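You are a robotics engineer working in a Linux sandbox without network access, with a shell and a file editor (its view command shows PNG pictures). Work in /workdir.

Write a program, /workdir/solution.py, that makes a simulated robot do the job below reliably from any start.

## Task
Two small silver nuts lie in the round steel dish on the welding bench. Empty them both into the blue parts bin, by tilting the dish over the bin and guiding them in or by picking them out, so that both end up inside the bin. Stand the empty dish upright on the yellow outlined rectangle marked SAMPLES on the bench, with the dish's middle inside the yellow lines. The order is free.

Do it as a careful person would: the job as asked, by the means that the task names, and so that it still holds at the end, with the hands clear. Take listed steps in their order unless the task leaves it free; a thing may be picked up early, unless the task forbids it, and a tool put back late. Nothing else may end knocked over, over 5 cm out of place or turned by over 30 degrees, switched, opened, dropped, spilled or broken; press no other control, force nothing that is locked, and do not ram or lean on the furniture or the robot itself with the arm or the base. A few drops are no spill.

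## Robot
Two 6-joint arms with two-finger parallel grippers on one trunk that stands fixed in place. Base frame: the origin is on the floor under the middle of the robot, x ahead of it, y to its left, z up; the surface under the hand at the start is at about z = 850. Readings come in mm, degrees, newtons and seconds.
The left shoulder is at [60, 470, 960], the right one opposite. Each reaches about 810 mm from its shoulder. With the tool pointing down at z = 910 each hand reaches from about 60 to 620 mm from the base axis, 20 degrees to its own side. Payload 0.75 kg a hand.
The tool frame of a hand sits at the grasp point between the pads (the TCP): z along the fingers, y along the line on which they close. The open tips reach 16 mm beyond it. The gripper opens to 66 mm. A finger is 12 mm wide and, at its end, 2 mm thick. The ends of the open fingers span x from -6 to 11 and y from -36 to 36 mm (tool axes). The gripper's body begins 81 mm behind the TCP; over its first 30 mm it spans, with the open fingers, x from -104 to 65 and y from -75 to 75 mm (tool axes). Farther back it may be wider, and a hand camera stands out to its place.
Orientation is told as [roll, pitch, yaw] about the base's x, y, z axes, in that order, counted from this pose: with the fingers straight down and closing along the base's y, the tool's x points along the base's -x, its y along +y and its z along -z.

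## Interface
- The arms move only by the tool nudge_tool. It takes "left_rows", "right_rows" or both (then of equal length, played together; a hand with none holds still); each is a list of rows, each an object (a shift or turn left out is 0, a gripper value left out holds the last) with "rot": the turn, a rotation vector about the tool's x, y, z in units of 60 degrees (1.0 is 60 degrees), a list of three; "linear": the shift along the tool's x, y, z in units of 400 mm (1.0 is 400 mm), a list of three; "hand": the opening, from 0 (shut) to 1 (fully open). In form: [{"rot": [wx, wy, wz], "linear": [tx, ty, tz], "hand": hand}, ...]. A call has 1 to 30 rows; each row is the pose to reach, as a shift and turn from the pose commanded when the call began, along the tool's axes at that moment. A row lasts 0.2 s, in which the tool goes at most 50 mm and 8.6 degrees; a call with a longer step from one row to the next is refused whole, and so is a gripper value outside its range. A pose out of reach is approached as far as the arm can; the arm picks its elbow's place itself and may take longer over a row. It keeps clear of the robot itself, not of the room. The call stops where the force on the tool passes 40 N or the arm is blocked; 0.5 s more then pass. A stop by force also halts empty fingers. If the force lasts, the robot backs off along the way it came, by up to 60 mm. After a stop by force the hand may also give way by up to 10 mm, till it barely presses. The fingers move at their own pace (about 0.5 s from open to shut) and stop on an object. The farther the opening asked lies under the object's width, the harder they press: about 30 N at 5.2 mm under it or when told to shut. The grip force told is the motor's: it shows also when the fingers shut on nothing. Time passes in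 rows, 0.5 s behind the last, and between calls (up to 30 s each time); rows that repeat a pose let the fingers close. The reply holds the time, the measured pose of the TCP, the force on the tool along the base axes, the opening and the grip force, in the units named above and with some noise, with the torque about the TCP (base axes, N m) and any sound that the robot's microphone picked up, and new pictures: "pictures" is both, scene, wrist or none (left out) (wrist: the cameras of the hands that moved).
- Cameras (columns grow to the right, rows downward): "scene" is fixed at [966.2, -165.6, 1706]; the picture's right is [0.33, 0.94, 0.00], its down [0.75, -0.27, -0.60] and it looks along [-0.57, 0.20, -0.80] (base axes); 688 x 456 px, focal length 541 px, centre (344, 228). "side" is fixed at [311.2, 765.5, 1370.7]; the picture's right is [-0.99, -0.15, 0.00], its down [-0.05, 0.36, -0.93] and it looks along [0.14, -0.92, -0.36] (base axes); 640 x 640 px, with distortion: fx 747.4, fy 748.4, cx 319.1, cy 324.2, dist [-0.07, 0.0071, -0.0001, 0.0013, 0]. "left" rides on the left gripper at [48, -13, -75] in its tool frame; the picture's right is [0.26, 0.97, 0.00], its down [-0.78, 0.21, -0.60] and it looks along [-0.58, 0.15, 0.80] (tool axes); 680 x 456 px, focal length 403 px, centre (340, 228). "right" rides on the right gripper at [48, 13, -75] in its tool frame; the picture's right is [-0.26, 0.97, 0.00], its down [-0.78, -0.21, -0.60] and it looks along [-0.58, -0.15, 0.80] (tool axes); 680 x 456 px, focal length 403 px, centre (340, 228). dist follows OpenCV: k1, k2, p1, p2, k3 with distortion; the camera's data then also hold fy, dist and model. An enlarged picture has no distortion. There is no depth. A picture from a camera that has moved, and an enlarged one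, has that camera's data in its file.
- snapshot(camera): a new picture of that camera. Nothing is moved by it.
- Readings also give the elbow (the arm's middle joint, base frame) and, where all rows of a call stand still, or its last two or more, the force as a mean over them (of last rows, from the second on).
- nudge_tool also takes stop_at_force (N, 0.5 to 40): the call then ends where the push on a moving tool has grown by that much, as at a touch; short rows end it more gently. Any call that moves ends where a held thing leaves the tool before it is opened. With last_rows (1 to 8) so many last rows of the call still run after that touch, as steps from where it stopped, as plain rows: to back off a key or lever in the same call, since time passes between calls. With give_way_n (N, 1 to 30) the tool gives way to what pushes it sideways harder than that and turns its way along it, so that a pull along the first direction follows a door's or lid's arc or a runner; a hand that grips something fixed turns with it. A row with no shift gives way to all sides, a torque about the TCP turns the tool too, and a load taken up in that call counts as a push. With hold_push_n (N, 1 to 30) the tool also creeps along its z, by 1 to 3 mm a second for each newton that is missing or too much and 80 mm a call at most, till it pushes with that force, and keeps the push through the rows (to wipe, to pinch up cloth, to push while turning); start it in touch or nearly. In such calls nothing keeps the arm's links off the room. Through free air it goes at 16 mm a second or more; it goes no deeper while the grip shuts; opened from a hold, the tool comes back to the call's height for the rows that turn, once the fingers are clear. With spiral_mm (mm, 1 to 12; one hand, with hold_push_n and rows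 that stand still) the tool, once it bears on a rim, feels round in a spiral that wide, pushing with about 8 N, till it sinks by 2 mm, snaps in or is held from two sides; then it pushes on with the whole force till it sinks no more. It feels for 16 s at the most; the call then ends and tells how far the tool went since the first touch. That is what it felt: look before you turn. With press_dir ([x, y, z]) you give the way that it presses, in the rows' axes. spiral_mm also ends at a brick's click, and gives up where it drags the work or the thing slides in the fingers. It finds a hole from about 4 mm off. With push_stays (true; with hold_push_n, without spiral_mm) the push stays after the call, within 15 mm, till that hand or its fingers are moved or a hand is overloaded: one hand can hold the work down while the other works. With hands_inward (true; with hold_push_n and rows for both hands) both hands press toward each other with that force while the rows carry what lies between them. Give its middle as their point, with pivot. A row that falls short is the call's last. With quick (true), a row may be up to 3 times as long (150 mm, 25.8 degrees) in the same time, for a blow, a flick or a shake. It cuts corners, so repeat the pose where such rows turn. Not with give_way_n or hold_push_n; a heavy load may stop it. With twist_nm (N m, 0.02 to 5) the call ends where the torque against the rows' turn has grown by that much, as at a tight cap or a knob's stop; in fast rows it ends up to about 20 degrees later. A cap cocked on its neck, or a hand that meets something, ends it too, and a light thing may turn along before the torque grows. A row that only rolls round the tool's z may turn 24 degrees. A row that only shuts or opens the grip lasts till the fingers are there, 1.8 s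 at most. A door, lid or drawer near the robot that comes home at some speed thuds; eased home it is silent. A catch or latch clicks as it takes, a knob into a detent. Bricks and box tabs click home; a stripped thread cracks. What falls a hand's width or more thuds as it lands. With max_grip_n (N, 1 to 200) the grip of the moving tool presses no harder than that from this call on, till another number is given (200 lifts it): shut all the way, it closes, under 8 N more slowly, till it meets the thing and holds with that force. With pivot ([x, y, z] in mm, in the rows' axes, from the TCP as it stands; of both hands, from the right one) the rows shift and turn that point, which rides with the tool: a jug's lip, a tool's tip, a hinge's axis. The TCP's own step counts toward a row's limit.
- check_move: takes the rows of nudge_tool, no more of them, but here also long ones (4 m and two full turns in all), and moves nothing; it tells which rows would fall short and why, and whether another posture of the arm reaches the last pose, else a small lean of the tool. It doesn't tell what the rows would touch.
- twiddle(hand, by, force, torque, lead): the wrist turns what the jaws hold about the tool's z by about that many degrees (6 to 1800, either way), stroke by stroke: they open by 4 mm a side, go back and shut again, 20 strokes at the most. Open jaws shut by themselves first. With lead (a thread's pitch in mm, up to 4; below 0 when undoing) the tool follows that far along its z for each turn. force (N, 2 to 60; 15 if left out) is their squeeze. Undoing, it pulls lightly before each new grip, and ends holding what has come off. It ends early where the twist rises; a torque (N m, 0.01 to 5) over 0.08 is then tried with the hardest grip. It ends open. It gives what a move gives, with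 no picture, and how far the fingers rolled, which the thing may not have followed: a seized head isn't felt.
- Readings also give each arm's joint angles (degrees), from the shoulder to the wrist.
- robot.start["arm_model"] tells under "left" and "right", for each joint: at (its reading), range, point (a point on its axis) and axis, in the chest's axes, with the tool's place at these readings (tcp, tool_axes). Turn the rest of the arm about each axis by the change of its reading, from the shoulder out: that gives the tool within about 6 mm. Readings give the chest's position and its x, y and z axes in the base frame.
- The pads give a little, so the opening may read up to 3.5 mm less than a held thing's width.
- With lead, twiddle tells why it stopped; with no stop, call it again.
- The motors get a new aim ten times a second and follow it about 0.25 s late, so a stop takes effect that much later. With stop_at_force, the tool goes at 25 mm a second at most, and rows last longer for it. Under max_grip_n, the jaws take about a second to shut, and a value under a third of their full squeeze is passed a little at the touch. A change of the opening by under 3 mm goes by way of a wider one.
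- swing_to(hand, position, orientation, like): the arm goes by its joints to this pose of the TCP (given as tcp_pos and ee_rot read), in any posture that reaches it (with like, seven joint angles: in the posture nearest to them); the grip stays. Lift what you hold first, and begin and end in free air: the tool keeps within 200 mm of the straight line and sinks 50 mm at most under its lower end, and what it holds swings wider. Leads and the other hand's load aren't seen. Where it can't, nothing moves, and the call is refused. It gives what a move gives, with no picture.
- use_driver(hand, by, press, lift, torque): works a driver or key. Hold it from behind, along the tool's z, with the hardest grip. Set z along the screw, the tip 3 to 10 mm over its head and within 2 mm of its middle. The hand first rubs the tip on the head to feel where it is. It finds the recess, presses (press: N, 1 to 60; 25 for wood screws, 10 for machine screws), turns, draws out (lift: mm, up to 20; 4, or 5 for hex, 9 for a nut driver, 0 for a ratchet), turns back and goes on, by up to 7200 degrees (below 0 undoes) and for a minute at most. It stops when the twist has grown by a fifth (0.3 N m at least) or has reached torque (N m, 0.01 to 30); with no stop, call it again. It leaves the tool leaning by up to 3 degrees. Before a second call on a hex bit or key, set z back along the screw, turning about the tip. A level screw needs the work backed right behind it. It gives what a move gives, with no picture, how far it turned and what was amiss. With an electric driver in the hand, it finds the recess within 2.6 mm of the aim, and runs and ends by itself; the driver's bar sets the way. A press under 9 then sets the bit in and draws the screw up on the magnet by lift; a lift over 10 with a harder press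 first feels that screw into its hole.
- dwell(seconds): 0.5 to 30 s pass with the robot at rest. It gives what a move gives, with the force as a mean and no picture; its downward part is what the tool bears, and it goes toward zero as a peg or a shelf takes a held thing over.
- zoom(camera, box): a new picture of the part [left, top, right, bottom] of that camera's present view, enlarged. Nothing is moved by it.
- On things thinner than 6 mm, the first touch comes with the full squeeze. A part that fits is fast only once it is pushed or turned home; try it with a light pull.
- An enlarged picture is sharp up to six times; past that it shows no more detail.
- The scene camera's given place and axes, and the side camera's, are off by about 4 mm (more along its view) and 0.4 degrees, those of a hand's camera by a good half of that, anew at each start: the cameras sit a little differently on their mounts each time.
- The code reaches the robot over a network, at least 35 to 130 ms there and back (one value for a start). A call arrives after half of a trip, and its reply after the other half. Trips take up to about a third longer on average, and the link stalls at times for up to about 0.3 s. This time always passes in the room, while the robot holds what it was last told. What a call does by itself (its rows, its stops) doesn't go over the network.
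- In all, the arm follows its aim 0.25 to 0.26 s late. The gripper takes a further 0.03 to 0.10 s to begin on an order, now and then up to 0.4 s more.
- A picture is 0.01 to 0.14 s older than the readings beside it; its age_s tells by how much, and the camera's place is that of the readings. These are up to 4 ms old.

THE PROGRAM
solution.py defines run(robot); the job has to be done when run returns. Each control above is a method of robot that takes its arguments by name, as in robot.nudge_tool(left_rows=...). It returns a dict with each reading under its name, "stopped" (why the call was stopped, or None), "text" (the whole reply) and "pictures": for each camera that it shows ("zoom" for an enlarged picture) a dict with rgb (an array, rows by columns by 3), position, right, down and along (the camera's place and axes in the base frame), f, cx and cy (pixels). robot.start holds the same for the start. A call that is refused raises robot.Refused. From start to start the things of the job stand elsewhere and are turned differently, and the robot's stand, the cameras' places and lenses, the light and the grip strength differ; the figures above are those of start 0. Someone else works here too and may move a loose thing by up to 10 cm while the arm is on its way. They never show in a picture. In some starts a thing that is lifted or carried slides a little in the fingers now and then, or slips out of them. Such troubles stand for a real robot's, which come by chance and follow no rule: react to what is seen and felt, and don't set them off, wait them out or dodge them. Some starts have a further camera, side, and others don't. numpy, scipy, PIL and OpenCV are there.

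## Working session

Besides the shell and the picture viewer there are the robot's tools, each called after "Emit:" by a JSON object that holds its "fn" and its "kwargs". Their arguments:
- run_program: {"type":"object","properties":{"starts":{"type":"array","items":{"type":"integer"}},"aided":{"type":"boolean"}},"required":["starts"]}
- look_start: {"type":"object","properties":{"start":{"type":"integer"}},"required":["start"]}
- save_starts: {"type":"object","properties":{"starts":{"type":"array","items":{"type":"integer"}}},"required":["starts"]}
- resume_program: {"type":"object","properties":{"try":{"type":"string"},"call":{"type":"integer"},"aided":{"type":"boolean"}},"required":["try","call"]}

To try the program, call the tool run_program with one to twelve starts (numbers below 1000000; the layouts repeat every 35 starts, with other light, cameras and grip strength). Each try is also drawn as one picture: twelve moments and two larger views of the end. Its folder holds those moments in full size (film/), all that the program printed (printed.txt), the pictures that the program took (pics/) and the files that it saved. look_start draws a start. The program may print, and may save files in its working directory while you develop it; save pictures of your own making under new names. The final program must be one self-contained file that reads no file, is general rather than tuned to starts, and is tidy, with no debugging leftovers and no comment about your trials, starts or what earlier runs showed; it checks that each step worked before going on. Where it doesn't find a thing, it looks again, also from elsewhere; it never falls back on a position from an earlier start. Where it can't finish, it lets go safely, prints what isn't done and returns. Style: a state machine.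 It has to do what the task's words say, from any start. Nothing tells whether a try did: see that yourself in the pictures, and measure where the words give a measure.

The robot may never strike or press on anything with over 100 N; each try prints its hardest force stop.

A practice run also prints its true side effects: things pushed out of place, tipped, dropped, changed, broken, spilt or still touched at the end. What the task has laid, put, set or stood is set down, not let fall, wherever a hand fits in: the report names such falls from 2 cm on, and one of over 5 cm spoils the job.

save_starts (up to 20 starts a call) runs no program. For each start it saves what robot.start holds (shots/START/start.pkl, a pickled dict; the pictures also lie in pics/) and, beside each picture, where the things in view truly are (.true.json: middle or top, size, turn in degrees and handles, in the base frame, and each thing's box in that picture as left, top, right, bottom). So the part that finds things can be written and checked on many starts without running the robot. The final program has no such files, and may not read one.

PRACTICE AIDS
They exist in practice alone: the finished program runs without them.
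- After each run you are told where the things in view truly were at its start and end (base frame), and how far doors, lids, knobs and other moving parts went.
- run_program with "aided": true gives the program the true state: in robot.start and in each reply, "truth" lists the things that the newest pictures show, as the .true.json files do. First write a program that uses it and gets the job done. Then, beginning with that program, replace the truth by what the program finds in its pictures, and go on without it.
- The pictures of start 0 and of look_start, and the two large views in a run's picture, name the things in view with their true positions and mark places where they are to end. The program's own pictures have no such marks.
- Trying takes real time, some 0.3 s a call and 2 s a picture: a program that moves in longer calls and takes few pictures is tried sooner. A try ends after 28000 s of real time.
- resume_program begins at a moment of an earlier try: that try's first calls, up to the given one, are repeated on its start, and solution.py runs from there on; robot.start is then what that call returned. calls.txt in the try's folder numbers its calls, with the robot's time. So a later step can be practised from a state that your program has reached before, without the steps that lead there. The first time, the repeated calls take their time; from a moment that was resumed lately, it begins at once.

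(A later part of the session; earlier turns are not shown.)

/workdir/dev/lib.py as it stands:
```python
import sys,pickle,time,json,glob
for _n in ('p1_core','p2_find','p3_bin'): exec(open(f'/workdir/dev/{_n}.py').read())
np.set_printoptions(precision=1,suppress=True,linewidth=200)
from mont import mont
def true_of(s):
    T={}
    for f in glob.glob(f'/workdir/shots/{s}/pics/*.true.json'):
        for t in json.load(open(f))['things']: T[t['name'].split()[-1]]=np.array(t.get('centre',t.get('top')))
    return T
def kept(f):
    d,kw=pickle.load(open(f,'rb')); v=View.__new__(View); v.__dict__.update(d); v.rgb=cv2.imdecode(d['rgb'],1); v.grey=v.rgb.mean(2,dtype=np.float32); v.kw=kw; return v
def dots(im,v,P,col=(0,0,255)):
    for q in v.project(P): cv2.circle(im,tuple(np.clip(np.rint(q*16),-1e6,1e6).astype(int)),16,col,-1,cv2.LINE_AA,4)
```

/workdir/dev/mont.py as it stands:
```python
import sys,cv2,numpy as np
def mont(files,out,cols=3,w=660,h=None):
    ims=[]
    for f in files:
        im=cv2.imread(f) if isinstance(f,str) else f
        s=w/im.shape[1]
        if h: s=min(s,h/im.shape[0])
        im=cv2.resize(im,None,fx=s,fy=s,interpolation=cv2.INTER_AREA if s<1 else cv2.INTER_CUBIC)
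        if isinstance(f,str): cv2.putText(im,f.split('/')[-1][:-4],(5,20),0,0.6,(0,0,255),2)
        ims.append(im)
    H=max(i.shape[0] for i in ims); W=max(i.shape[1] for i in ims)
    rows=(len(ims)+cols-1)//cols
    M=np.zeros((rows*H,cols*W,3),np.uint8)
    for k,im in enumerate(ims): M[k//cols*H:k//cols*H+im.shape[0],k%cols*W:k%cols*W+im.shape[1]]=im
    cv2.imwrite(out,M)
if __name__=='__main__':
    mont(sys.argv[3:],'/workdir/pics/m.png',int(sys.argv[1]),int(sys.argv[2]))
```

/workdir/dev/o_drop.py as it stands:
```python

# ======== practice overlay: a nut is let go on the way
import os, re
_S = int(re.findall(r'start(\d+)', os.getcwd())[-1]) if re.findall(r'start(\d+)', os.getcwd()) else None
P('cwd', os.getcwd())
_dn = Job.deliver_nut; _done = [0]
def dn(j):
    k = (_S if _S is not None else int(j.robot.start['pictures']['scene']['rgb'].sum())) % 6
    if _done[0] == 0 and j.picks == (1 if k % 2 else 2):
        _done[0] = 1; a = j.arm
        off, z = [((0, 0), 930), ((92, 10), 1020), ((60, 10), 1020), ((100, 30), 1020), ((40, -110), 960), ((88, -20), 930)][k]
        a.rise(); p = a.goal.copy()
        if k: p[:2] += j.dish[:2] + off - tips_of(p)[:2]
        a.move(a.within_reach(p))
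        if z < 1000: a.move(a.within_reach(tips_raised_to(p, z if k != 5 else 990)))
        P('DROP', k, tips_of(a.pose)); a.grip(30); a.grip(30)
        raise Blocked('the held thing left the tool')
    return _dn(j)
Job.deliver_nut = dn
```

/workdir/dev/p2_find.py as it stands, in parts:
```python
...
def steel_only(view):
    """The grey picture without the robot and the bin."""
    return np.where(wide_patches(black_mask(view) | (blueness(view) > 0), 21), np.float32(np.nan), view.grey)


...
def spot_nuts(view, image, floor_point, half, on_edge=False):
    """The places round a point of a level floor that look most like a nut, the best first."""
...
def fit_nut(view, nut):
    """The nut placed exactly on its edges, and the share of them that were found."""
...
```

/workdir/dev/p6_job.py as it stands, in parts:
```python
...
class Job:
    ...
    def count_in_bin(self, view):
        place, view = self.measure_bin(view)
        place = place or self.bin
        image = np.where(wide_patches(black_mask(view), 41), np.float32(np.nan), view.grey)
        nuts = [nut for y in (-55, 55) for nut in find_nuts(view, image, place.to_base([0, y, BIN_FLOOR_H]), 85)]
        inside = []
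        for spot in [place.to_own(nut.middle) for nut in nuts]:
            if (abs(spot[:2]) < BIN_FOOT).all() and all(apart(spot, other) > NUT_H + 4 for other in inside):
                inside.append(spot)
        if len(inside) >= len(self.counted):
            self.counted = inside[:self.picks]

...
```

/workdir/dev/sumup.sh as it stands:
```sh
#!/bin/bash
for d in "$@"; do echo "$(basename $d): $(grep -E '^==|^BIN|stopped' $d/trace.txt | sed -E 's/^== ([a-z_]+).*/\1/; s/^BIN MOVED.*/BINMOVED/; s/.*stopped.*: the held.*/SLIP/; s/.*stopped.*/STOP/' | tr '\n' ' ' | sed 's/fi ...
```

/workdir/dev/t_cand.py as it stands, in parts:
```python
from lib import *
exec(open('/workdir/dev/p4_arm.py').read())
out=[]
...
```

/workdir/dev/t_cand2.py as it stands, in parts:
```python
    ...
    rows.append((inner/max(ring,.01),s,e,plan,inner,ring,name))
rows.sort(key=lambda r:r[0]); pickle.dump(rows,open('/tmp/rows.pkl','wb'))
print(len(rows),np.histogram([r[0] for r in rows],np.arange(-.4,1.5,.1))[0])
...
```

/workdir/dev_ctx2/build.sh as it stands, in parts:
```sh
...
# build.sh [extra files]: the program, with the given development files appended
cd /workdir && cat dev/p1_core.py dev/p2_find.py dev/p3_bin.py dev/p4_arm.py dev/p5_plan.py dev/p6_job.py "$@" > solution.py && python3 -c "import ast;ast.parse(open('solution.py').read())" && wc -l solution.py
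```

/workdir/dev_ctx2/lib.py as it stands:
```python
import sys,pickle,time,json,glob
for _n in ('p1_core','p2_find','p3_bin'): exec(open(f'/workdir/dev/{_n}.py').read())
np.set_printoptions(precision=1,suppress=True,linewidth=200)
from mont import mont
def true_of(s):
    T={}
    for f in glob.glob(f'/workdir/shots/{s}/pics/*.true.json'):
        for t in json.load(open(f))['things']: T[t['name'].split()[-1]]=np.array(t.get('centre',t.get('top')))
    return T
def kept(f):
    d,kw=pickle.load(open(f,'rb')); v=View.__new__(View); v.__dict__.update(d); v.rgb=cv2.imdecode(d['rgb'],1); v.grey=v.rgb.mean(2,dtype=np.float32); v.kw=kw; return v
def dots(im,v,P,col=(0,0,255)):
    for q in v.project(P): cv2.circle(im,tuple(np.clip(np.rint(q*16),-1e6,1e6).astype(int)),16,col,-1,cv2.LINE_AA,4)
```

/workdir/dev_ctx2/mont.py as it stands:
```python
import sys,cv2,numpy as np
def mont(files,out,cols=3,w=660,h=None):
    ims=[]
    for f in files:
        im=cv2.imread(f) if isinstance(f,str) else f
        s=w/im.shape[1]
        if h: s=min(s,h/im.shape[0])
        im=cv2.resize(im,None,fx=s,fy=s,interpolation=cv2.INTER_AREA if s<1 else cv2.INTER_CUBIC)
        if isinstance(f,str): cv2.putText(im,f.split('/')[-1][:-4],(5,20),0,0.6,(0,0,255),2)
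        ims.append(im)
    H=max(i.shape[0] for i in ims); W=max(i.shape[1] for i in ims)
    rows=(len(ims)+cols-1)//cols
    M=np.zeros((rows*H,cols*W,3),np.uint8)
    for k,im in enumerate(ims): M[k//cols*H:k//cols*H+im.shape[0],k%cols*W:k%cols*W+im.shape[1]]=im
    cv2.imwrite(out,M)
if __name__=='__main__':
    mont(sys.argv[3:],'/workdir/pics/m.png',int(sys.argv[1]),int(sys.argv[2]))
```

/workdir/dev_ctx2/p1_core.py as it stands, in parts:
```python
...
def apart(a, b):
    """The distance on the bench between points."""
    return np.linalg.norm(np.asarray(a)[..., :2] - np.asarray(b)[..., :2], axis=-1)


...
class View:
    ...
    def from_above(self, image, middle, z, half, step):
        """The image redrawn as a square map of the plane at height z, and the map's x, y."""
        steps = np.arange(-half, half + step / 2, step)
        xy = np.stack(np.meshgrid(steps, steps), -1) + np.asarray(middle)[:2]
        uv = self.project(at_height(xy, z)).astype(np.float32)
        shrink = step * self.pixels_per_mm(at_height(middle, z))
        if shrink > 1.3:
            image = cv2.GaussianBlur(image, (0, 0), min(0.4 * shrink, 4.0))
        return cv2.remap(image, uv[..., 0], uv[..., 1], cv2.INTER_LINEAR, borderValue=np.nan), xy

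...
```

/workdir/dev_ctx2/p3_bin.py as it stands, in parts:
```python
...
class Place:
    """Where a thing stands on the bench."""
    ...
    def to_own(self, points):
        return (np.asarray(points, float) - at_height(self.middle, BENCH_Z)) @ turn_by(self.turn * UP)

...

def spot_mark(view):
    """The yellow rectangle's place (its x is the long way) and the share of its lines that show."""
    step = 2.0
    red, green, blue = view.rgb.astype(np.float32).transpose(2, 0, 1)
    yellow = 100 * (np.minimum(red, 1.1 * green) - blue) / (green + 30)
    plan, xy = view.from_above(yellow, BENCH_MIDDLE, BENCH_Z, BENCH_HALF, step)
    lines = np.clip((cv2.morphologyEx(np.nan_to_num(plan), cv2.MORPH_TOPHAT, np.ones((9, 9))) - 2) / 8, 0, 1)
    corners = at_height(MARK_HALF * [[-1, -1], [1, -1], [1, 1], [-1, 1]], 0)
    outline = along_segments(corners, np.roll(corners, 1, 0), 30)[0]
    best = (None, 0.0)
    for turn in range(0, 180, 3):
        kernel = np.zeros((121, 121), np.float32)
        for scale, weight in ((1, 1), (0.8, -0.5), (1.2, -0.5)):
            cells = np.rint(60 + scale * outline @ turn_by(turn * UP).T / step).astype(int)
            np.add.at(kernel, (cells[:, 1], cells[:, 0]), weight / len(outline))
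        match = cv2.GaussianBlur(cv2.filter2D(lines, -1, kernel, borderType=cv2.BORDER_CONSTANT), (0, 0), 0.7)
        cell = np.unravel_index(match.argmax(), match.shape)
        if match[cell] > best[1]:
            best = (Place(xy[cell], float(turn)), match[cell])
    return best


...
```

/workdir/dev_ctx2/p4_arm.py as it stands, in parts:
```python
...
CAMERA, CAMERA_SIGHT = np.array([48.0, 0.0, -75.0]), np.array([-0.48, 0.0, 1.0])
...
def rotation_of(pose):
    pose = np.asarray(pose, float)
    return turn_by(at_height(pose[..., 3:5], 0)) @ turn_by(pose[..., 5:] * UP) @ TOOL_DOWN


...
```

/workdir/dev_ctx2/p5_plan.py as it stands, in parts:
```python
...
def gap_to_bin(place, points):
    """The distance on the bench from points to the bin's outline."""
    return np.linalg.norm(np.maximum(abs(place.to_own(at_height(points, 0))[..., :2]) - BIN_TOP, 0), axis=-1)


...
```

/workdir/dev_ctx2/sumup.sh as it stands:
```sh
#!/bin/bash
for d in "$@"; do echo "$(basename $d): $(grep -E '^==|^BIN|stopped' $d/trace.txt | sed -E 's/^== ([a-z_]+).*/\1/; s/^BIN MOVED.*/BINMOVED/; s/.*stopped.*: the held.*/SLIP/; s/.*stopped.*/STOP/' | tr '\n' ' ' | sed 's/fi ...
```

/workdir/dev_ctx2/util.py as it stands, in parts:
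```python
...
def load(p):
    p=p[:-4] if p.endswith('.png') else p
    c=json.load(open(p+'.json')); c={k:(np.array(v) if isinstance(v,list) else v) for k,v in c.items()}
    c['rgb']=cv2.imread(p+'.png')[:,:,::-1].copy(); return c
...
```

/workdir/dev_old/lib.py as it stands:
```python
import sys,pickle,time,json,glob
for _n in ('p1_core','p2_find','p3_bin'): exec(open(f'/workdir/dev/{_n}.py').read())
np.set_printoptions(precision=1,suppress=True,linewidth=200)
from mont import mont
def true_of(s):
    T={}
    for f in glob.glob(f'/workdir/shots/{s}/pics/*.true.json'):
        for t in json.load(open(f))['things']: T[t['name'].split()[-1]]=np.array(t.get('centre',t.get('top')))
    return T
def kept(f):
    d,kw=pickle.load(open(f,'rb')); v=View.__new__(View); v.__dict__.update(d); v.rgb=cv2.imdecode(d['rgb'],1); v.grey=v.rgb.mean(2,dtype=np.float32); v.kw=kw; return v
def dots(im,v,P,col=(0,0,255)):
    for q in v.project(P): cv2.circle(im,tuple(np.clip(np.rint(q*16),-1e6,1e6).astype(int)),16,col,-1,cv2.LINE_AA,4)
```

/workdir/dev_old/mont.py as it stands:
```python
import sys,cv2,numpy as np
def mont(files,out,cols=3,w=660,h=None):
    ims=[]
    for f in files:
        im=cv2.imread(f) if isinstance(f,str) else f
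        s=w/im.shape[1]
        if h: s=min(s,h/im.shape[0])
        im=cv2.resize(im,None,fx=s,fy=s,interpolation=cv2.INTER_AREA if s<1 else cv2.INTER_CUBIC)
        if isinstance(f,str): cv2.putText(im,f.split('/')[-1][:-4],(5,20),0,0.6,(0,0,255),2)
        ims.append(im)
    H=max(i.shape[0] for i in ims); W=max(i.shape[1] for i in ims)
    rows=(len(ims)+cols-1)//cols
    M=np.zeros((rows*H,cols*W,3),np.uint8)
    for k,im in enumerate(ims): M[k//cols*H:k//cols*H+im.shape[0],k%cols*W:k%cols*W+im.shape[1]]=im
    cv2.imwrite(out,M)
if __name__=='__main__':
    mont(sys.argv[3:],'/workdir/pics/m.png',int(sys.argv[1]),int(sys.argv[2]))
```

View /workdir/pics/m.png

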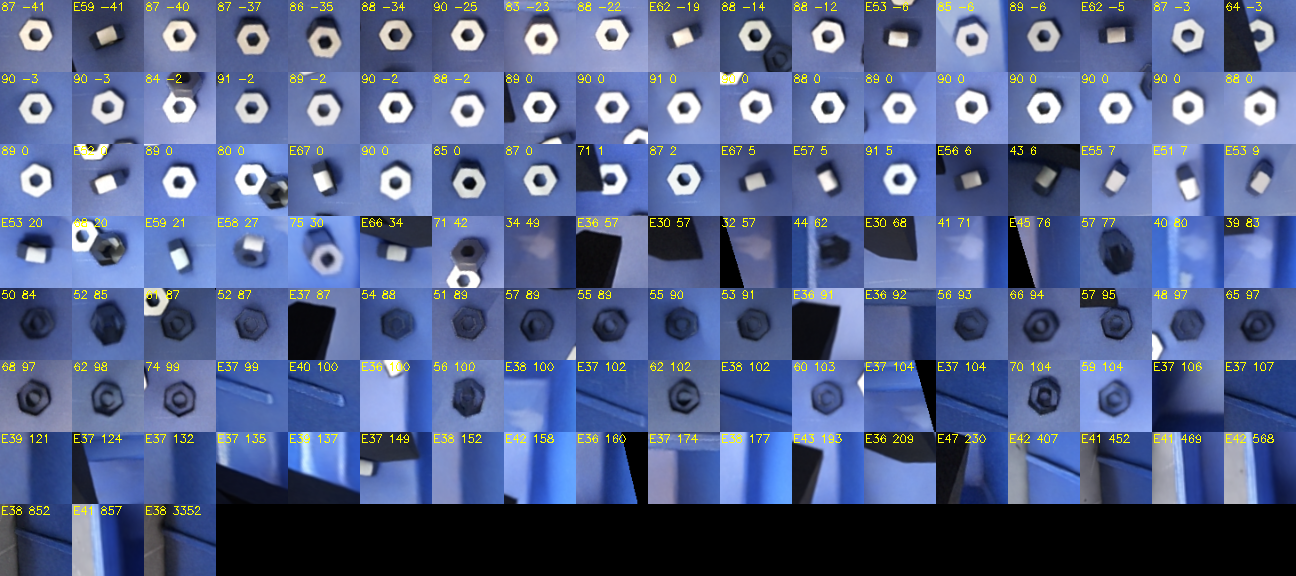

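```bash
cd /workdir/dev; cat > t_cand3.py <<'E'
from lib import *
rows=pickle.load(open('/tmp/rows.pkl','rb'))
g=np.arange(-20,20.1,.5); R=np.hypot(*np.meshgrid(g,g))
out=[]
for r in rows:
    plan=r[3]; grey=plan.mean(2); blue=plan[...,2]
    dark=np.nanpercentile(blue[R<9],20)/np.nanpercentile(blue[(R>12)&(R<17)],35)
    out.append((min(dark,r[0]/0.55*0.85),dark,r))
out.sort(key=lambda o:o[0])
sel=[o for o in out if o[2][0]>.3 and (o[0]<.93 or o[2][1]>.395)]
tiles=[]
for m,dark,r in sel:
    t=np.nan_to_num(r[3]).astype(np.uint8)[::-1,:,::-1].copy(); t=cv2.resize(t,(72,72))
    cv2.putText(t,'%s%d %d'%('E'*r[2],100*r[1],100*dark),(1,10),0,.36,(0,255,255),1); tiles.append(t)
while len(tiles)%16: tiles.append(tiles[0]*0)
cv2.imwrite('/workdir/pics/m.png',np.vstack([np.hstack(tiles[i:i+16]) for i in range(0,len(tiles),16)])); print(len(sel))
print(sorted(int(100*o[1]) for o in out if o[2][0]<.3))
E
python3 t_cand3.py
```

```text
129
[22, 32, 33, 40, 46, 47, 50, 50, 52, 53, 53, 55, 55, 55, 56, 57, 58, 60, 60, 61, 63, 64, 65, 68, 68, 73, 74, 76, 76, 81, 84, 85, 86, 88, 88, 90, 90, 90, 92, 95, 96, 97, 97, 98, 98, 99, 99, 101, 102, 103, 103, 104, 104, 105, 107, 111, 113, 114]
```

View /workdir/pics/m.png

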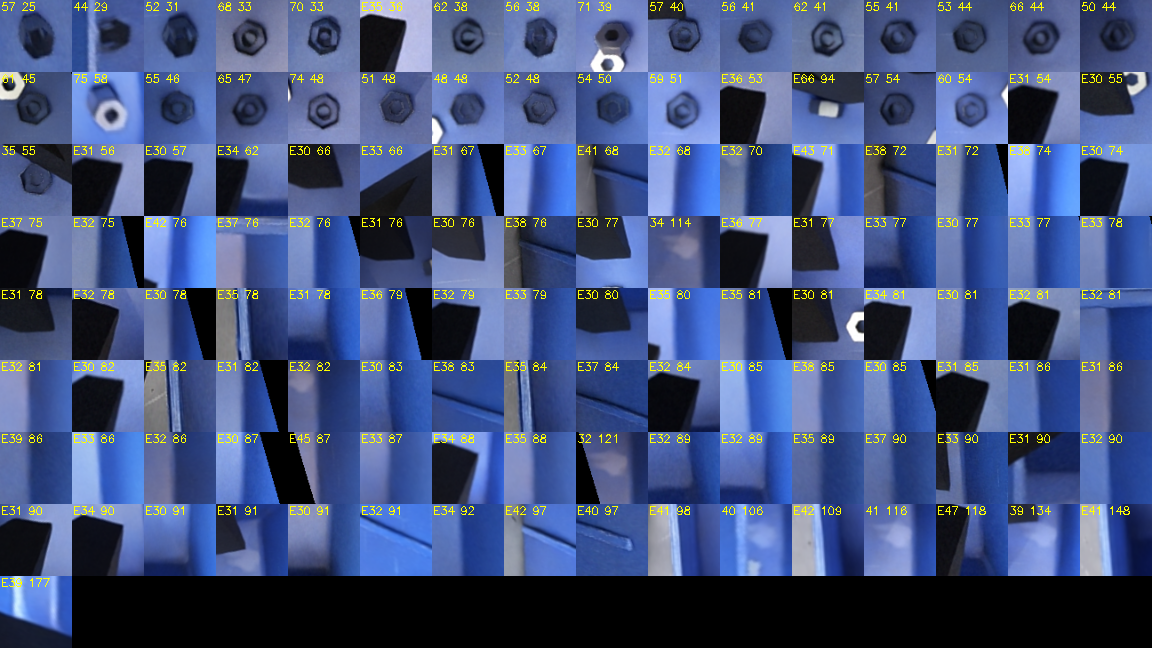

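```bash
cd /workdir; python3 - <<'E'
p='dev/p3_bin.py'; s=open(p).read()
s=s.replace('''def spot_mark(view):''','''def stands_out(view, nut):
    """Whether a supposed nut is greyer or darker than the bin's floor round it, which a scuff is not."""
    plan, xy = view.from_above(view.rgb.astype(np.float32), nut.middle, nut.middle[2], 18, 0.5)
    blue, out = plan[..., 2], apart(xy, nut.middle)
    tint = (blue - plan[..., 0]) / (blue + 20)
    inner, ring = out < 9, abs(out - 15) < 3
    return (np.nanpercentile(tint[inner], 25) < 0.45 * np.nanpercentile(tint[ring], 25)
            or np.nanpercentile(blue[inner], 20) < 0.62 * np.nanpercentile(blue[ring], 35))


def spot_mark(view):''')
open(p,'w').write(s)
p='dev/p1_core.py'; s=open(p).read()
s=s.replace("borderValue=np.nan), xy","borderValue=(np.nan,) * 3), xy")
open(p,'w').write(s)
p='dev/p6_job.py'; s=open(p).read()
s=s.replace("for spot in [place.to_own(nut.middle) for nut in nuts]:","for spot in [place.to_own(nut.middle) for nut in nuts if stands_out(view, nut)]:")
open(p,'w').write(s)
E
for s in 0 2 3 4 5; do echo "--- $s"; grep -E "^==|DROP|plan_pick|plan_release|plan_dish|plan_spot|BIN" runs/009_start$s/trace.txt | cut -c1-110 | grep -A4 -E "DROP|== search" | head -16; done; dev/build.sh dev/hooks.py dev/o_drop.py
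```

```text
--- 0
DROP 0 [439.8  89.8 922.6]
== recover counted [array([17.6, 47. , 12.5])]
== survey counted [array([17.6, 47. , 12.5])]
== find_nut counted [array([17.6, 47. , 12.5])]
== search counted [array([17.6, 47. , 12.5])]
== pick_nut counted [array([15.8, 45.1, 12.5])]
    plan_pick [ 434.6   95.3  879.8    3.5   -2.  -120. ]
== deliver_nut counted [array([15.8, 45.1, 12.5])]
    plan_release [ 624.7  125.6  937.9  -10.5  -34.4 -179.3]
--
== search counted [array([ 58.3, -58.6,   8. ])]
== check_dish counted [array([ 48.9, -61.8,   8. ]), array([15.8, 45.1, 12.5])]
== grasp_dish counted [array([ 48.9, -61.8,   8. ]), array([15.8, 45.1, 12.5])]
    plan_spot [ 582. -153.]
    plan_dish_grip grip right 0 -90
--- 2
DROP 2 [ 494.1  116.3 1007.2]
== recover counted [array([11.5, 23.2,  8. ])]
== survey counted [array([11.5, 23.2,  8. ])]
== find_nut counted [array([11.5, 23.2,  8. ])]
== pick_nut counted [array([11.5, 23.2,  8. ])]
--- 3
DROP 3 [ 541.8   97.9 1015.7]
== recover counted []
== survey counted []
== find_nut counted []
== pick_nut counted []
--
== search counted [array([ -8. , -40.8,   8. ])]
== check_dish counted [array([-12.8, -38.7,   8. ]), array([ 7.5, 56.6,  8. ])]
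== grasp_dish counted [array([-12.8, -38.7,   8. ]), array([ 7.5, 56.6,  8. ])]
    plan_spot [ 586. -157.]
    plan_dish_grip grip right 0 -90
--- 4
DROP 4 [420.4   3.1 962.2]
== recover counted [array([-36.7,  29.3,   8. ])]
== survey counted [array([-36.7,  29.3,   8. ])]
== find_nut counted [array([-36.7,  29.3,   8. ])]
== search counted [array([-36.7,  29.3,   8. ])]
== pick_nut counted [array([-36. ,  27.8,   8. ])]
    plan_pick [415.5   4.8 865.2  -1.3 -15.5 100. ]
== deliver_nut counted [array([-36. ,  27.8,   8. ])]
    plan_release [ 546.5  152.8  907.6   -6.4  -10.1 -179.9]
--- 5
DROP 5 [480.7  40.5 992.7]
== recover counted []
== survey counted []
== find_nut counted []
== pick_nut counted []
--
== search counted [array([34.2, 67.5, 12.5])]
== pick_nut counted [array([35.9, 67.7, 12.5])]
    plan_pick None
== grasp_dish counted [array([35.9, 67.7, 12.5])]
    plan_spot [ 530. -211.]
--
== search counted [array([35.9, 67.7, 12.5])]
== pick_nut counted [array([31.7, 69.7, 12.5])]
    plan_pick [470.1  33.  859.4  15.  -41.3 200. ]
== deliver_nut counted [array([31.7, 69.7, 12.5])]
1318 solution.py
```

Emit:
{"fn": "run_program", "kwargs": {"starts": [1,7,11,9], "aided": true}}

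```text
start 1: the program ran to its end; ended at 249 s after 154 calls; force stops 0; side effects: none; picture: runs/010_start1/film.png
truly, at the start (base frame, mm): M10 nut middle [390.0, 30.0, 868.0], turned -90.0 degrees; parts bin middle [570.0, 50.0, 912.0], turned 0.0 degrees; M10 nut middle [390.0, -15.0, 868.0], turned -90.0 degrees; steel parts dish middle [390.0, 10.0, 871.0], turned -90.0 degrees; yellow marked square top [530.0, -210.0, 850.0], turned -90.0 degrees
truly, at the end (base frame, mm): M10 nut middle [584.0, 101.0, 858.0], turned -88.0 degrees; parts bin middle [558.0, 53.0, 912.0], turned -8.0 degrees; M10 nut middle [568.0, 107.0, 862.0], turned 79.0 degrees; steel parts dish middle [527.0, -203.0, 871.0], turned -110.0 degrees; yellow marked square top [530.0, -210.0, 850.0], turned -90.0 degrees; scouring pad middle [660.0, -260.0, 856.0], turned -2.0 degrees
truly, parts that move: brush start button slides from 0 (shut) to 4 (open) mm: -0 at the start, -0 to -0 on the way, -0 at the end
DELIVER_NUT was interrupted: the held thing left the tool
Done: both nuts are in the bin and the dish stands on the yellow rectangle.

start 7: the program ran to its end; ended at 325 s after 186 calls; force stops 0; side effects: none; picture: runs/010_start7/film.png
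truly, at the start (base frame, mm): M10 nut middle [440.0, 80.0, 868.0], turned -90.0 degrees; parts bin middle [620.0, 100.0, 912.0], turned 0.0 degrees; M10 nut middle [440.0, 35.0, 868.0], turned -90.0 degrees; steel parts dish middle [440.0, 60.0, 871.0], turned -90.0 degrees; yellow marked square top [580.0, -160.0, 850.0], turned -90.0 degrees
truly, at the end (base frame, mm): M10 nut middle [643.0, 149.0, 858.0], turned 61.0 degrees; parts bin middle [620.0, 100.0, 912.0], turned 0.0 degrees; M10 nut middle [657.0, 168.0, 858.0], turned -20.0 degrees; steel parts dish middle [581.0, -154.0, 871.0], turned -112.0 degrees; yellow marked square top [580.0, -160.0, 850.0], turned -90.0 degrees
truly, parts that move: brush start button slides from 0 (shut) to 4 (open) mm: -0 at the start, -0 to -0 on the way, -0 at the end
DELIVER_NUT was interrupted: the held thing left the tool
Done: both nuts are in the bin and the dish stands on the yellow rectangle.

start 11: the program ran to its end; ended at 259 s after 167 calls; force stops 0; side effects: none; picture: runs/010_start11/film.png
truly, at the start (base frame, mm): M10 nut middle [390.0, 130.0, 868.0], turned -90.0 degrees; parts bin middle [570.0, 150.0, 912.0], turned 0.0 degrees; M10 nut middle [390.0, 85.0, 868.0], turned -90.0 degrees; steel parts dish middle [390.0, 110.0, 871.0], turned -90.0 degrees; yellow marked square top [530.0, -110.0, 850.0], turned -90.0 degrees
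truly, at the end (base frame, mm): M10 nut middle [555.0, 149.0, 858.0], turned -122.0 degrees; parts bin middle [570.0, 150.0, 912.0], turned 0.0 degrees; M10 nut middle [487.0, 64.0, 854.0], turned -171.0 degrees; steel parts dish middle [523.0, -108.0, 871.0], turned -104.0 degrees; yellow marked square top [530.0, -110.0, 850.0], turned -90.0 degrees; marker pen middle [575.0, 375.0, 859.0], turned -88.0 degrees
DELIVER_NUT was interrupted: the held thing left the tool
Not done: 1 of the nuts can't be seen in the bin.

start 9: the program ran to its end; ended at 176 s after 120 calls; force stops 0; side effects: none; picture: runs/010_start9/film.png
truly, at the start (base frame, mm): M10 nut middle [390.0, 80.0, 868.0], turned -90.0 degrees; parts bin middle [570.0, 100.0, 912.0], turned 0.0 degrees; M10 nut middle [390.0, 35.0, 868.0], turned -90.0 degrees; steel parts dish middle [390.0, 60.0, 871.0], turned -90.0 degrees; yellow marked square top [530.0, -160.0, 850.0], turned -90.0 degrees; marker pen middle [575.0, 325.0, 859.0], turned -88.0 degrees
truly, at the end (base frame, mm): M10 nut middle [575.0, 156.0, 858.0], turned 162.0 degrees; parts bin middle [570.0, 100.0, 912.0], turned 0.0 degrees; M10 nut middle [527.0, 113.0, 862.0], turned 75.0 degrees; steel parts dish middle [519.0, -152.0, 871.0], turned -101.0 degrees; yellow marked square top [530.0, -160.0, 850.0], turned -90.0 degrees; marker pen middle [575.0, 325.0, 859.0], turned -88.0 degrees
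truly, parts that move: brush start button slides from 0 (shut) to 4 (open) mm: -0 at the start, -0 to -0 on the way, -0 at the end
DELIVER_NUT was interrupted: the held thing left the tool
Done: both nuts are in the bin and the dish stands on the yellow rectangle.
```

```bash
cd /workdir; dev/sumup.sh runs/010*; echo; awk '/DROP/{f=1} f' runs/010_start11/trace.txt | grep -E "^==|plan_|fit_nut|spot_nuts Nut\(\[[^]]*\] [0-9]+ (EDGE )?0\.[4-9]" | cut -c1-120 | tail -22; echo; awk '/^== pick_nut/{n++} n==4' runs/010_start1/trace.txt | cut -c1-200 | head -32
```

```text
010_start1: survey find_nut pick_nut recover survey NUT find_nut search pick_nut grasp_dish carry_dish check_dish find_nut search BINMOVED pick_nut deliver_nut check_bin find_nut check_dish finish 
010_start11: survey find_nut pick_nut recover survey NUT find_nut search pick_nut find_nut search pick_nut grasp_dish carry_dish check_dish find_nut pick_nut finish 
010_start7: survey find_nut pick_nut recover survey NUT find_nut search pick_nut find_nut search pick_nut grasp_dish carry_dish check_dish find_nut search pick_nut deliver_nut check_bin find_nut check_dish finish 
010_start9: survey find_nut pick_nut recover survey NUT NUT find_nut DISH finish 

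    plan_pick [ 531.4 -102.3  866.3    7.7   -9.2   40. ]
    fit_nut Nut([ 527.1 -111.7  854. ] 27 0.39) 0.33
== find_nut counted [array([-18.2,   0.2,   8. ])]
== search counted [array([-18.2,   0.2,   8. ])]
    spot_nuts Nut([561.9  53.7 862.5] 90 EDGE 0.40) Nut([612.3  97.8 862.5] 80 EDGE 0.34) Nut([637.1  89.2 862.5] 80 EDG
    spot_nuts Nut([547.4 163.  858. ] 30 0.89) Nut([551.5  63.6 858. ] 0 0.21) Nut([622.6  46.5 858. ] 30 0.21)
    spot_nuts Nut([547.3 160.9 858. ] 30 0.90) Nut([568.4 223.  858. ] 50 0.19) Nut([617.9 149.7 858. ] 0 0.18)
    spot_nuts Nut([412.6  96.8 872.5] 60 EDGE 0.44) Nut([409.4 163.8 872.5] 50 EDGE 0.35) Nut([328.4 130.5 872.5] 90 EDG
    spot_nuts Nut([477.3  73.9 854. ] 40 0.43) Nut([550.2 156.2 854. ] 20 0.29) Nut([431.4  59.5 854. ] 10 0.23)
== pick_nut counted [array([-18.1,   0.2,   8. ])]
    plan_pick None
== grasp_dish counted [array([-18.1,   0.2,   8. ])]
    plan_spot [ 526. -107.]
    plan_dish_grip grip right 0 -90
== carry_dish counted [array([-18.1,   0.2,   8. ])]
    plan_spot [ 526. -107.]
== check_dish counted [array([-18.1,   0.2,   8. ])]
== find_nut counted [array([-18.1,   0.2,   8. ])]
    spot_nuts Nut([ 528.9 -137.7  872.5] 0 EDGE 0.49) Nut([ 525.7 -122.   872.5] 0 EDGE 0.47) Nut([ 461.8 -112.5  872.5]
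== pick_nut counted [array([-18.1,   0.2,   8. ])]
    plan_pick None
== finish counted [array([-18.1,   0.2,   8. ])]

== pick_nut counted [array([21. , 51.7,  8. ])]
    plan_pick [446.2  12.9 860.3   6.9 -39.4 190. ]
  r t=215.5 tips [458.3  16.7 889.7] [  6.9 -39.4 190. ] lag [-0.4  1.5  7.7  0.5 -0.1 -0.2] F [1 3 6] op 33.9 0.0
  view 45 right
    spot_nuts Nut([458.7  14.2 854. ] 50 0.83) Nut([465.4  29.5 854. ] 10 0.14) Nut([475.3  12.4 854. ] 50 0.12)
  view 46 scene
    spot_bin Place([556.3  53.9] -7.7) 0.95
    fit_bin Place([556.7  56.5] -7.1) 3.05 [0.  0.1] 0.83
    fit_nut Nut([458.6  14.2 854. ] 47 0.83) 0.76
    error right [ 1.5 -3.1 -1.5 -0.9  0.4  0. ] mount [ 1.4 -0.2 -1.4] 0.97
  r t=217.5 tips [460.6  14.2 873.3] [  6.5 -39.3 190.2] lag [ 1.6  0.6  6.3  0.3 -0.1 -0.5] F [2 4 6] op 33.9 0.1
  r t=218.7 tips [459.2  15.4 865.2] [  6.7 -39.2 190.5] lag [ 2.1  0.9  6.8  0.  -0.2 -0.8] F [1 3 5] op 33.9 0.0
  r t=219.8 tips [457.9  15.4 859.7] [  6.9 -39.2 190.8] lag [ 1.4  1.2  5.9  0.2 -0.1 -0.5] F [2 2 4] op 33.9 0.0
  r t=221.0 tips [458.2  15.7 857.3] [  6.8 -39.2 190.5] lag [ 1.   1.7  7.5  0.3 -0.2 -0.2] F [2 3 5] op 33.9 0.0
  r t=222.2 tips [458.1  14.5 851.3] [  6.6 -39.2 190.2] lag [ 0.5  1.1  5.6  0.1 -0.  -0.2] F [1 2 3] op 33.9 0.1
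  r t=223.3 tips [458.5  14.9 849.4] [  6.9 -39.4 190.2] lag [ 0.3  0.9  7.6 -0.  -0.1 -0.1] F [-6 -9  6] op 33.9 0.0
  r t=224.5 tips [458.6  16.2 849.2] [  7.  -39.3 190.1] lag [ 0.3  1.9 11.4  0.2 -0.2 -0.3] F [-6 -9  8] op 33.6 0.0
  r t=225.7 tips [459.5  17.9 848.8] [  6.8 -39.2 190.3] lag [ 1.   4.6 14.9  0.9 -0.7 -0.7] F [ 0  3 11] op 33.6 0.1
  r t=226.8 tips [459.5  17.8 848.9] [  6.8 -39.2 190.3] lag [ 1.   4.5  7.8  0.9 -0.7 -0.4] F [-4 -5  5] op 33.9 0.0
  r t=228.2 tips [458.2  19.1 849.2] [  6.8 -39.2 190.3] lag [-0.2  5.7  8.1  1.  -0.5 -0.2] F [-1  2  6] op 15.9 26.9
== deliver_nut counted [array([21. , 51.7,  8. ])]
  r t=230.2 tips [457.7  14.9 997.8] [  6.8 -39.2 190.3] lag [ -0.4   2.1 -21.9  -1.4   1.1   0.5] F [ 0 -2 -8] op 15.9 26.8
  view 47 scene
    spot_bin Place([556.5  53.8] -7.8) 0.95
    fit_bin Place([556.5  56.8] -7.1) 3.16 [-0.  0.] 0.85
    plan_release [537.3  33.5 961.4  30.8 -28.6 187.7]
  r t=232.5 tips [ 544.5   42.  1019.7] [ 35.5 -33.1 187.7] lag [-2.6  0.8 -0.2 -0.5  0.5 -0.1] F [-19 -19  -5] op 15.9 27.1
  view 48 scene
    spot_bin Place([556.2  53. ] -7.6) 0.95
    fit_bin Place([553.1  58.4] -8.6) 3.72 [-0.1 -0.1] 0.75
  view 49 right
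    spot_bin Place([555.5  48.1] -8.6) 0.93
```

```bash
cd /workdir; awk '/^== carry_dish/{f=1} f' runs/010_start1/trace.txt | grep -vE "spot_nuts|view|spot_bin|spot_dish" | cut -c1-170 | head -75
```

```text
== carry_dish counted [array([17.4, 49.9,  8. ])]
  r t=142.1 tips [347.3 -51.1 881.8] [ 18.1 -12.5 -34.5] lag [ -3.6  -4.5 -23.4  -2.4   1.8   0. ] F [  1   1 -13] op 2.4 26.8
  r t=143.3 tips [346.8 -51.2 892.3] [ 18.1 -12.5 -34.5] lag [ -4.1  -4.6 -24.2  -2.4   1.8   0. ] F [  1   1 -13] op 2.4 27.0
    fit_bin Place([567.8  55.8] 0.7) 5.78 [-0.1 -0. ] 0.87
    plan_spot [ 528. -209.]
  r t=145.3 tips [ 331.3 -108.1  896. ] [ 17.5 -13.3 -37.1] lag [ -2.3   0.6 -14.2  -1.6   1.5   0.2] F [10 15 -5] op 2.4 27.2
    fit_bin Place([567.9  55.9] 0.8) 5.78 [-0.1 -0. ] 0.88
  r t=147.3 tips [ 313.6 -170.8  892.7] [ 16.7 -14.3 -40.5] lag [ -2.1  -0.5 -10.5  -1.4   1.6  -0.1] F [ 9 13 -5] op 2.4 26.9
    fit_bin Place([567.8  55.7] 0.7) 5.63 [-0.1 -0. ] 0.88
  r t=149.5 tips [ 387.4 -207.   898.8] [ 13.7 -17.2 -51.4] lag [-5.  -1.8 -2.  -0.1  0.6  0.3] F [-12  -8  -4] op 2.4 27.0
    fit_bin Place([568.   55.8] 0.8) 5.87 [-0.1 -0. ] 0.88
  r t=151.9 tips [ 466.6 -240.5  891.8] [ 10.7 -19.2 -60.8] lag [-4.9 -0.2 -3.1  0.4  0.7 -0. ] F [-14  -7  -3] op 2.4 27.1
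    fit_bin Place([567.8  55.8] 0.8) 5.78 [-0.1 -0. ] 0.89
  r t=153.6 tips [ 471.4 -240.9  882.7] [ 10.3 -19.9 -60.8] lag [-5.1 -0.6 -3.   0.3  1.2  0.3] F [-13  -7  -1] op 2.4 27.3
  r t=154.7 tips [ 475.4 -239.9  882.6] [ 10.4 -20.4 -61.1] lag [-1.5 -0.2  1.4  0.5  0.6 -0. ] F [-2  0  3] op 2.4 27.0
  r t=155.9 tips [ 473.1 -240.   878.7] [ 10.2 -19.8 -60.8] lag [-0.1  0.3  2.   0.5  0.3 -0.3] F [2 0 4] op 2.4 26.4
  r t=157.1 tips [ 471.3 -240.7  875.2] [ 10.2 -19.5 -60.5] lag [-0.4  0.   2.6  0.5  0.3 -0.3] F [2 1 5] op 2.4 27.0
  r t=158.2 tips [ 471.9 -240.5  871.6] [ 10.3 -19.5 -60.5] lag [-0.2 -0.   3.   0.5  0.3 -0.2] F [1 0 5] op 2.4 27.4
  r t=159.4 tips [ 472.6 -240.2  870.4] [ 10.3 -19.5 -60.6] lag [ 0.7  0.2  5.7  0.6 -0.1 -0.1] F [ 0 -2  9] op 2.4 27.0
  r t=160.6 tips [ 472.7 -240.5  869.8] [ 10.1 -19.1 -60.8] lag [ 1.6  0.   9.1  0.8 -0.5 -0.4] F [-4 -4  9] op 2.4 27.0
  r t=161.8 tips [ 471.9 -240.5  870.1] [ 10.1 -19.1 -60.8] lag [ 0.9  0.1  3.3  0.7 -0.2 -0.5] F [-7 -4  1] op 2.4 27.3
  r t=163.1 tips [ 471.4 -240.6  869.6] [ 10.1 -19.1 -60.8] lag [ 0.4  0.   2.9  0.4 -0.1 -0.1] F [-2 -3  2] op 35.4 0.0
  r t=164.7 tips [ 455.9 -247.8  898.7] [ 10.1 -19.1 -60.8] lag [-0.1  0.8 -9.7 -0.1  1.  -0.1] F [14  7 -4] op 35.4 0.1
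  r t=166.3 tips [ 454.8 -248.6 1005. ] [ 10.1 -19.1 -60.8] lag [ -0.9   0.  -14.8  -0.3   1.8   0.1] F [ 0  1 -8] op 35.4 0.1
== check_dish counted [array([17.4, 49.9,  8. ])]
  r t=168.4 tips [ 301.4 -345.6 1090.6] [  0.    0.  -60.8] lag [ 3.   1.6 -3.4  0.6  0.4  0.2] F [11  6  7] op 35.4 0.0
    fit_dish [ 524.6 -204.1  862.3] [ 0.4 -0.1] 0.67
== find_nut counted [array([17.4, 49.9,  8. ])]
  r t=176.1 tips [ 523.2 -272.9 1010.3] [ 0.   0.  90.4] lag [-1.6  0.1  0.1  0.5  0.3 -0.2] F [-24  -9  -9] op 66.0 0.0
  r t=177.0 tips [ 524.  -273.1 1010.1] [ 0.   0.  90.8] lag [-1.5 -0.4  0.2  0.5  0.4 -0.3] F [-24  -9  -9] op 66.0 0.1
    fit_bin Place([567.8  56.3] 0.8) 6.93 [-0.2  0. ] 0.92
    fit_dish [ 525.  -204.2  862.2] [ 0.4 -0.1] 0.69
    fit_dish [ 531.5 -202.2  865.9] [-0.4 -1.5] 0.85
    error right [-3.9 -4.  -0.9 -0.4  0.4  0. ] mount [ 1.4 -0.2 -1.4] 0.97
== search counted [array([17.4, 49.9,  8. ])]
  r t=183.1 tips [ 562.6  -28.6 1009.9] [ 28.8 -27.8 180.8] lag [-0.4 -3.2  0.  -0.2  0.7 -0.3] F [-18 -16  -6] op 66.0 0.1
    fit_bin Place([563.8  43.2] -1.4) 1.68 [1.7 1.1] 0.82
    error right [-1.  10.3 -0.5 -2.1 -0.7  0. ] mount [ 1.4 -0.2 -1.4] 0.97
  r t=190.7 tips [442.    4.7 989.3] [ 16.9 -16.6  17.7] lag [  1.3   1.7 -20.1  -1.4   1.3  -0.1] F [19 22  5] op 66.0 0.1
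  r t=192.8 tips [430.7   6.3 989.5] [ 15.8 -15.3   0.8] lag [  2.7   0.9 -20.4  -1.4   1.3  -0.1] F [13 16  2] op 66.0 0.0
    fit_bin Place([549.5  54.7] -10.2) -0.18 [-1.3  0.5] 0.86
    error right [16.9 11.1 -2.5 -0.8 -1.2  0. ] mount [ 1.4 -0.2 -1.4] 0.97
  r t=196.4 tips [ 467.5 -236.8  997.7] [ 0.   0.  30.8] lag [  2.    2.7 -12.4  -0.    1.5  -0.1] F [16 10  2] op 66.0 0.1
    fit_bin Place([549.1  56.2] -7.3) 5.37 [-0.1  0.1] 0.70
BIN MOVED Place([549.1  56.2] -7.3)
    fit_dish [ 524.8 -205.   862.1] [0.2 0.1] 0.65
    fit_dish [ 548.7 -192.9  863.6] [-0.2 -1.1] 0.89
    error right [-4.1 -1.4 -0.7 -0.7 -0.1  0. ] mount [ 1.4 -0.2 -1.4] 0.97
  r t=203.4 tips [ 554.1 -259.1 1010.7] [  5.   -8.7 142.7] lag [-2.3 -0.7  0.7  0.4  0.5 -0.2] F [-20  -7  -6] op 66.0 0.0
    fit_bin Place([549.1  56.2] -7.3) 5.29 [-0.1  0. ] 0.69
    fit_dish [ 524.9 -204.7  862. ] [ 0.2 -0.2] 0.69
    fit_dish [ 524.6 -200.6  864.8] [ 0.3 -0.5] 0.98
    error right [-2.5 -4.8 -1.5 -0.9  0.4  0. ] mount [ 1.4 -0.2 -1.4] 0.97
  r t=208.4 tips [ 448.5  -91.5 1012.5] [ 7.6 -6.5 82.7] lag [-0.2 -3.   2.5  0.2  0.1 -0. ] F [-18 -19  -8] op 66.0 0.1
== pick_nut counted [array([21. , 51.7,  8. ])]
    plan_pick [446.2  12.9 860.3   6.9 -39.4 190. ]
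  r t=215.5 tips [458.3  16.7 889.7] [  6.9 -39.4 190. ] lag [-0.4  1.5  7.7  0.5 -0.1 -0.2] F [1 3 6] op 33.9 0.0
    fit_bin Place([556.7  56.5] -7.1) 3.05 [0.  0.1] 0.83
    fit_nut Nut([458.6  14.2 854. ] 47 0.83) 0.76
    error right [ 1.5 -3.1 -1.5 -0.9  0.4  0. ] mount [ 1.4 -0.2 -1.4] 0.97
  r t=217.5 tips [460.6  14.2 873.3] [  6.5 -39.3 190.2] lag [ 1.6  0.6  6.3  0.3 -0.1 -0.5] F [2 4 6] op 33.9 0.1
  r t=218.7 tips [459.2  15.4 865.2] [  6.7 -39.2 190.5] lag [ 2.1  0.9  6.8  0.  -0.2 -0.8] F [1 3 5] op 33.9 0.0
  r t=219.8 tips [457.9  15.4 859.7] [  6.9 -39.2 190.8] lag [ 1.4  1.2  5.9  0.2 -0.1 -0.5] F [2 2 4] op 33.9 0.0
  r t=221.0 tips [458.2  15.7 857.3] [  6.8 -39.2 190.5] lag [ 1.   1.7  7.5  0.3 -0.2 -0.2] F [2 3 5] op 33.9 0.0
  r t=222.2 tips [458.1  14.5 851.3] [  6.6 -39.2 190.2] lag [ 0.5  1.1  5.6  0.1 -0.  -0.2] F [1 2 3] op 33.9 0.1
  r t=223.3 tips [458.5  14.9 849.4] [  6.9 -39.4 190.2] lag [ 0.3  0.9  7.6 -0.  -0.1 -0.1] F [-6 -9  6] op 33.9 0.0
  r t=224.5 tips [458.6  16.2 849.2] [  7.  -39.3 190.1] lag [ 0.3  1.9 11.4  0.2 -0.2 -0.3] F [-6 -9  8] op 33.6 0.0
  r t=225.7 tips [459.5  17.9 848.8] [  6.8 -39.2 190.3] lag [ 1.   4.6 14.9  0.9 -0.7 -0.7] F [ 0  3 11] op 33.6 0.1
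  r t=226.8 tips [459.5  17.8 848.9] [  6.8 -39.2 190.3] lag [ 1.   4.5  7.8  0.9 -0.7 -0.4] F [-4 -5  5] op 33.9 0.0
  r t=228.2 tips [458.2  19.1 849.2] [  6.8 -39.2 190.3] lag [-0.2  5.7  8.1  1.  -0.5 -0.2] F [-1  2  6] op 15.9 26.9
== deliver_nut counted [array([21. , 51.7,  8. ])]
  r t=230.2 tips [457.7  14.9 997.8] [  6.8 -39.2 190.3] lag [ -0.4   2.1 -21.9  -1.4   1.1   0.5] F [ 0 -2 -8] op 15.9 26.8
    fit_bin Place([556.5  56.8] -7.1) 3.16 [-0.  0.] 0.85
    plan_release [537.3  33.5 961.4  30.8 -28.6 187.7]
  r t=232.5 tips [ 544.5   42.  1019.7] [ 35.5 -33.1 187.7] lag [-2.6  0.8 -0.2 -0.5  0.5 -0.1] F [-19 -19  -5] op 15.9 27.1
```

```bash
cd /workdir; grep -h "fit_nut" runs/00[6789]*/trace.txt runs/010*/trace.txt | sed -E 's/.*\] -?[0-9]+ (EDGE )?([0-9.]+)\) ([0-9.]+)/\1\2:\3/' | sort -t: -k2 | tr '\n' ' '; cd dev; cat > t_bench.py <<'E'
from lib import *
exec(open('/workdir/dev/p4_arm.py').read())
out=[]
for d in sys.argv[2:]:
    for f in sorted(glob.glob(d+'/v*t_search*')+glob.glob(d+'/v*t_find_nut*')):
        v=kept(f); pl=Place(*v.kw['bin']); dish=v.kw['dish']
        p=v.kw['pose']; s=rotation_of(p)@CAMERA_SIGHT; pt=v.position+s*(850-v.position[2])/s[2]
        im=steel_only(v)
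        for fp,half in ((pt,110),(dish,63)):
            if apart(pt,dish)>30 and half<100: continue
            c=[n for e in (False,True) for n in spot_nuts(v,im,fp,half,e) if gap_to_bin(pl,n.middle)>0 and (apart(n.middle,dish)<63)==(half<100) and n.score>n.least_score-.04]
            c.sort(key=lambda n:n.least_score-n.score); keep=[]
            for n in c:
                if all(apart(n.middle,o.middle)>12 for o in keep): keep.append(n)
            for n in keep:
                plan=v.from_above(v.rgb.astype(np.float32),n.middle,n.middle[2],20,0.5)[0]
                out.append((f,n.score,n.on_edge,plan,fit_nut(v,n)[1]))
pickle.dump(out,open(sys.argv[1],'wb')); print(len(out))
E
sed -i "s/^exec(open('\/workdir\/dev\/p4_arm.py').read())/for _n in ('p4_arm','p5_plan'): exec(open(f'\/workdir\/dev\/{_n}.py').read())/" t_bench.py
python3 t_bench.py /tmp/b1.pkl ../runs/009* & python3 t_bench.py /tmp/b2.pkl ../runs/010*; wait
cat > t_bench2.py <<'E'
from lib import *
C=sum([pickle.load(open(f,'rb')) for f in sys.argv[1:]],[]); C.sort(key=lambda c:c[4]); tiles=[]
for f,s,e,plan,share in C:
    t=np.nan_to_num(plan).astype(np.uint8)[::-1,:,::-1].copy()
    cv2.putText(t,'%s%d %d'%('E'*e,100*s,100*share),(1,10),0,.4,(0,255,255),1); tiles.append(t)
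while len(tiles)%14: tiles.append(tiles[0]*0)
cv2.imwrite('/workdir/pics/m.png',np.vstack([np.hstack(tiles[i:i+14]) for i in range(0,len(tiles),14)]))
E
python3 t_bench2.py /tmp/b1.pkl /tmp/b2.pkl
```

```text
0.39:0.33 0.44:0.45 0.54:0.60 0.61:0.60 0.55:0.62 0.58:0.62 0.66:0.62 0.67:0.62 0.68:0.62 0.56:0.63 0.57:0.63 0.59:0.63 0.66:0.63 0.71:0.63 0.56:0.64 0.57:0.64 0.77:0.64 0.54:0.65 0.57:0.65 0.71:0.65 EDGE 0.54:0.65 0.54:0.67 0.55:0.67 0.60:0.67 0.66:0.67 0.50:0.68 0.67:0.68 0.68:0.68 0.72:0.68 0.72:0.68 0.68:0.69 0.70:0.69 0.72:0.69 0.68:0.70 0.74:0.70 0.76:0.70 0.65:0.71 0.66:0.71 0.71:0.71 0.72:0.71 0.72:0.71 0.73:0.71 0.76:0.71 0.77:0.71 0.62:0.72 0.70:0.72 0.74:0.72 0.76:0.72 0.76:0.72 0.70:0.73 0.71:0.73 0.76:0.73 0.76:0.73 0.79:0.73 0.82:0.73 0.68:0.74 0.66:0.75 0.68:0.75 0.74:0.75 0.78:0.75 0.70:0.76 0.73:0.76 0.83:0.76 0.73:0.77 0.73:0.77 0.80:0.77 0.72:0.78 0.73:0.78 0.74:0.78 EDGE 0.55:0.78 0.67:0.79 0.76:0.79 0.76:0.79 EDGE 0.52:0.79 37
52
```

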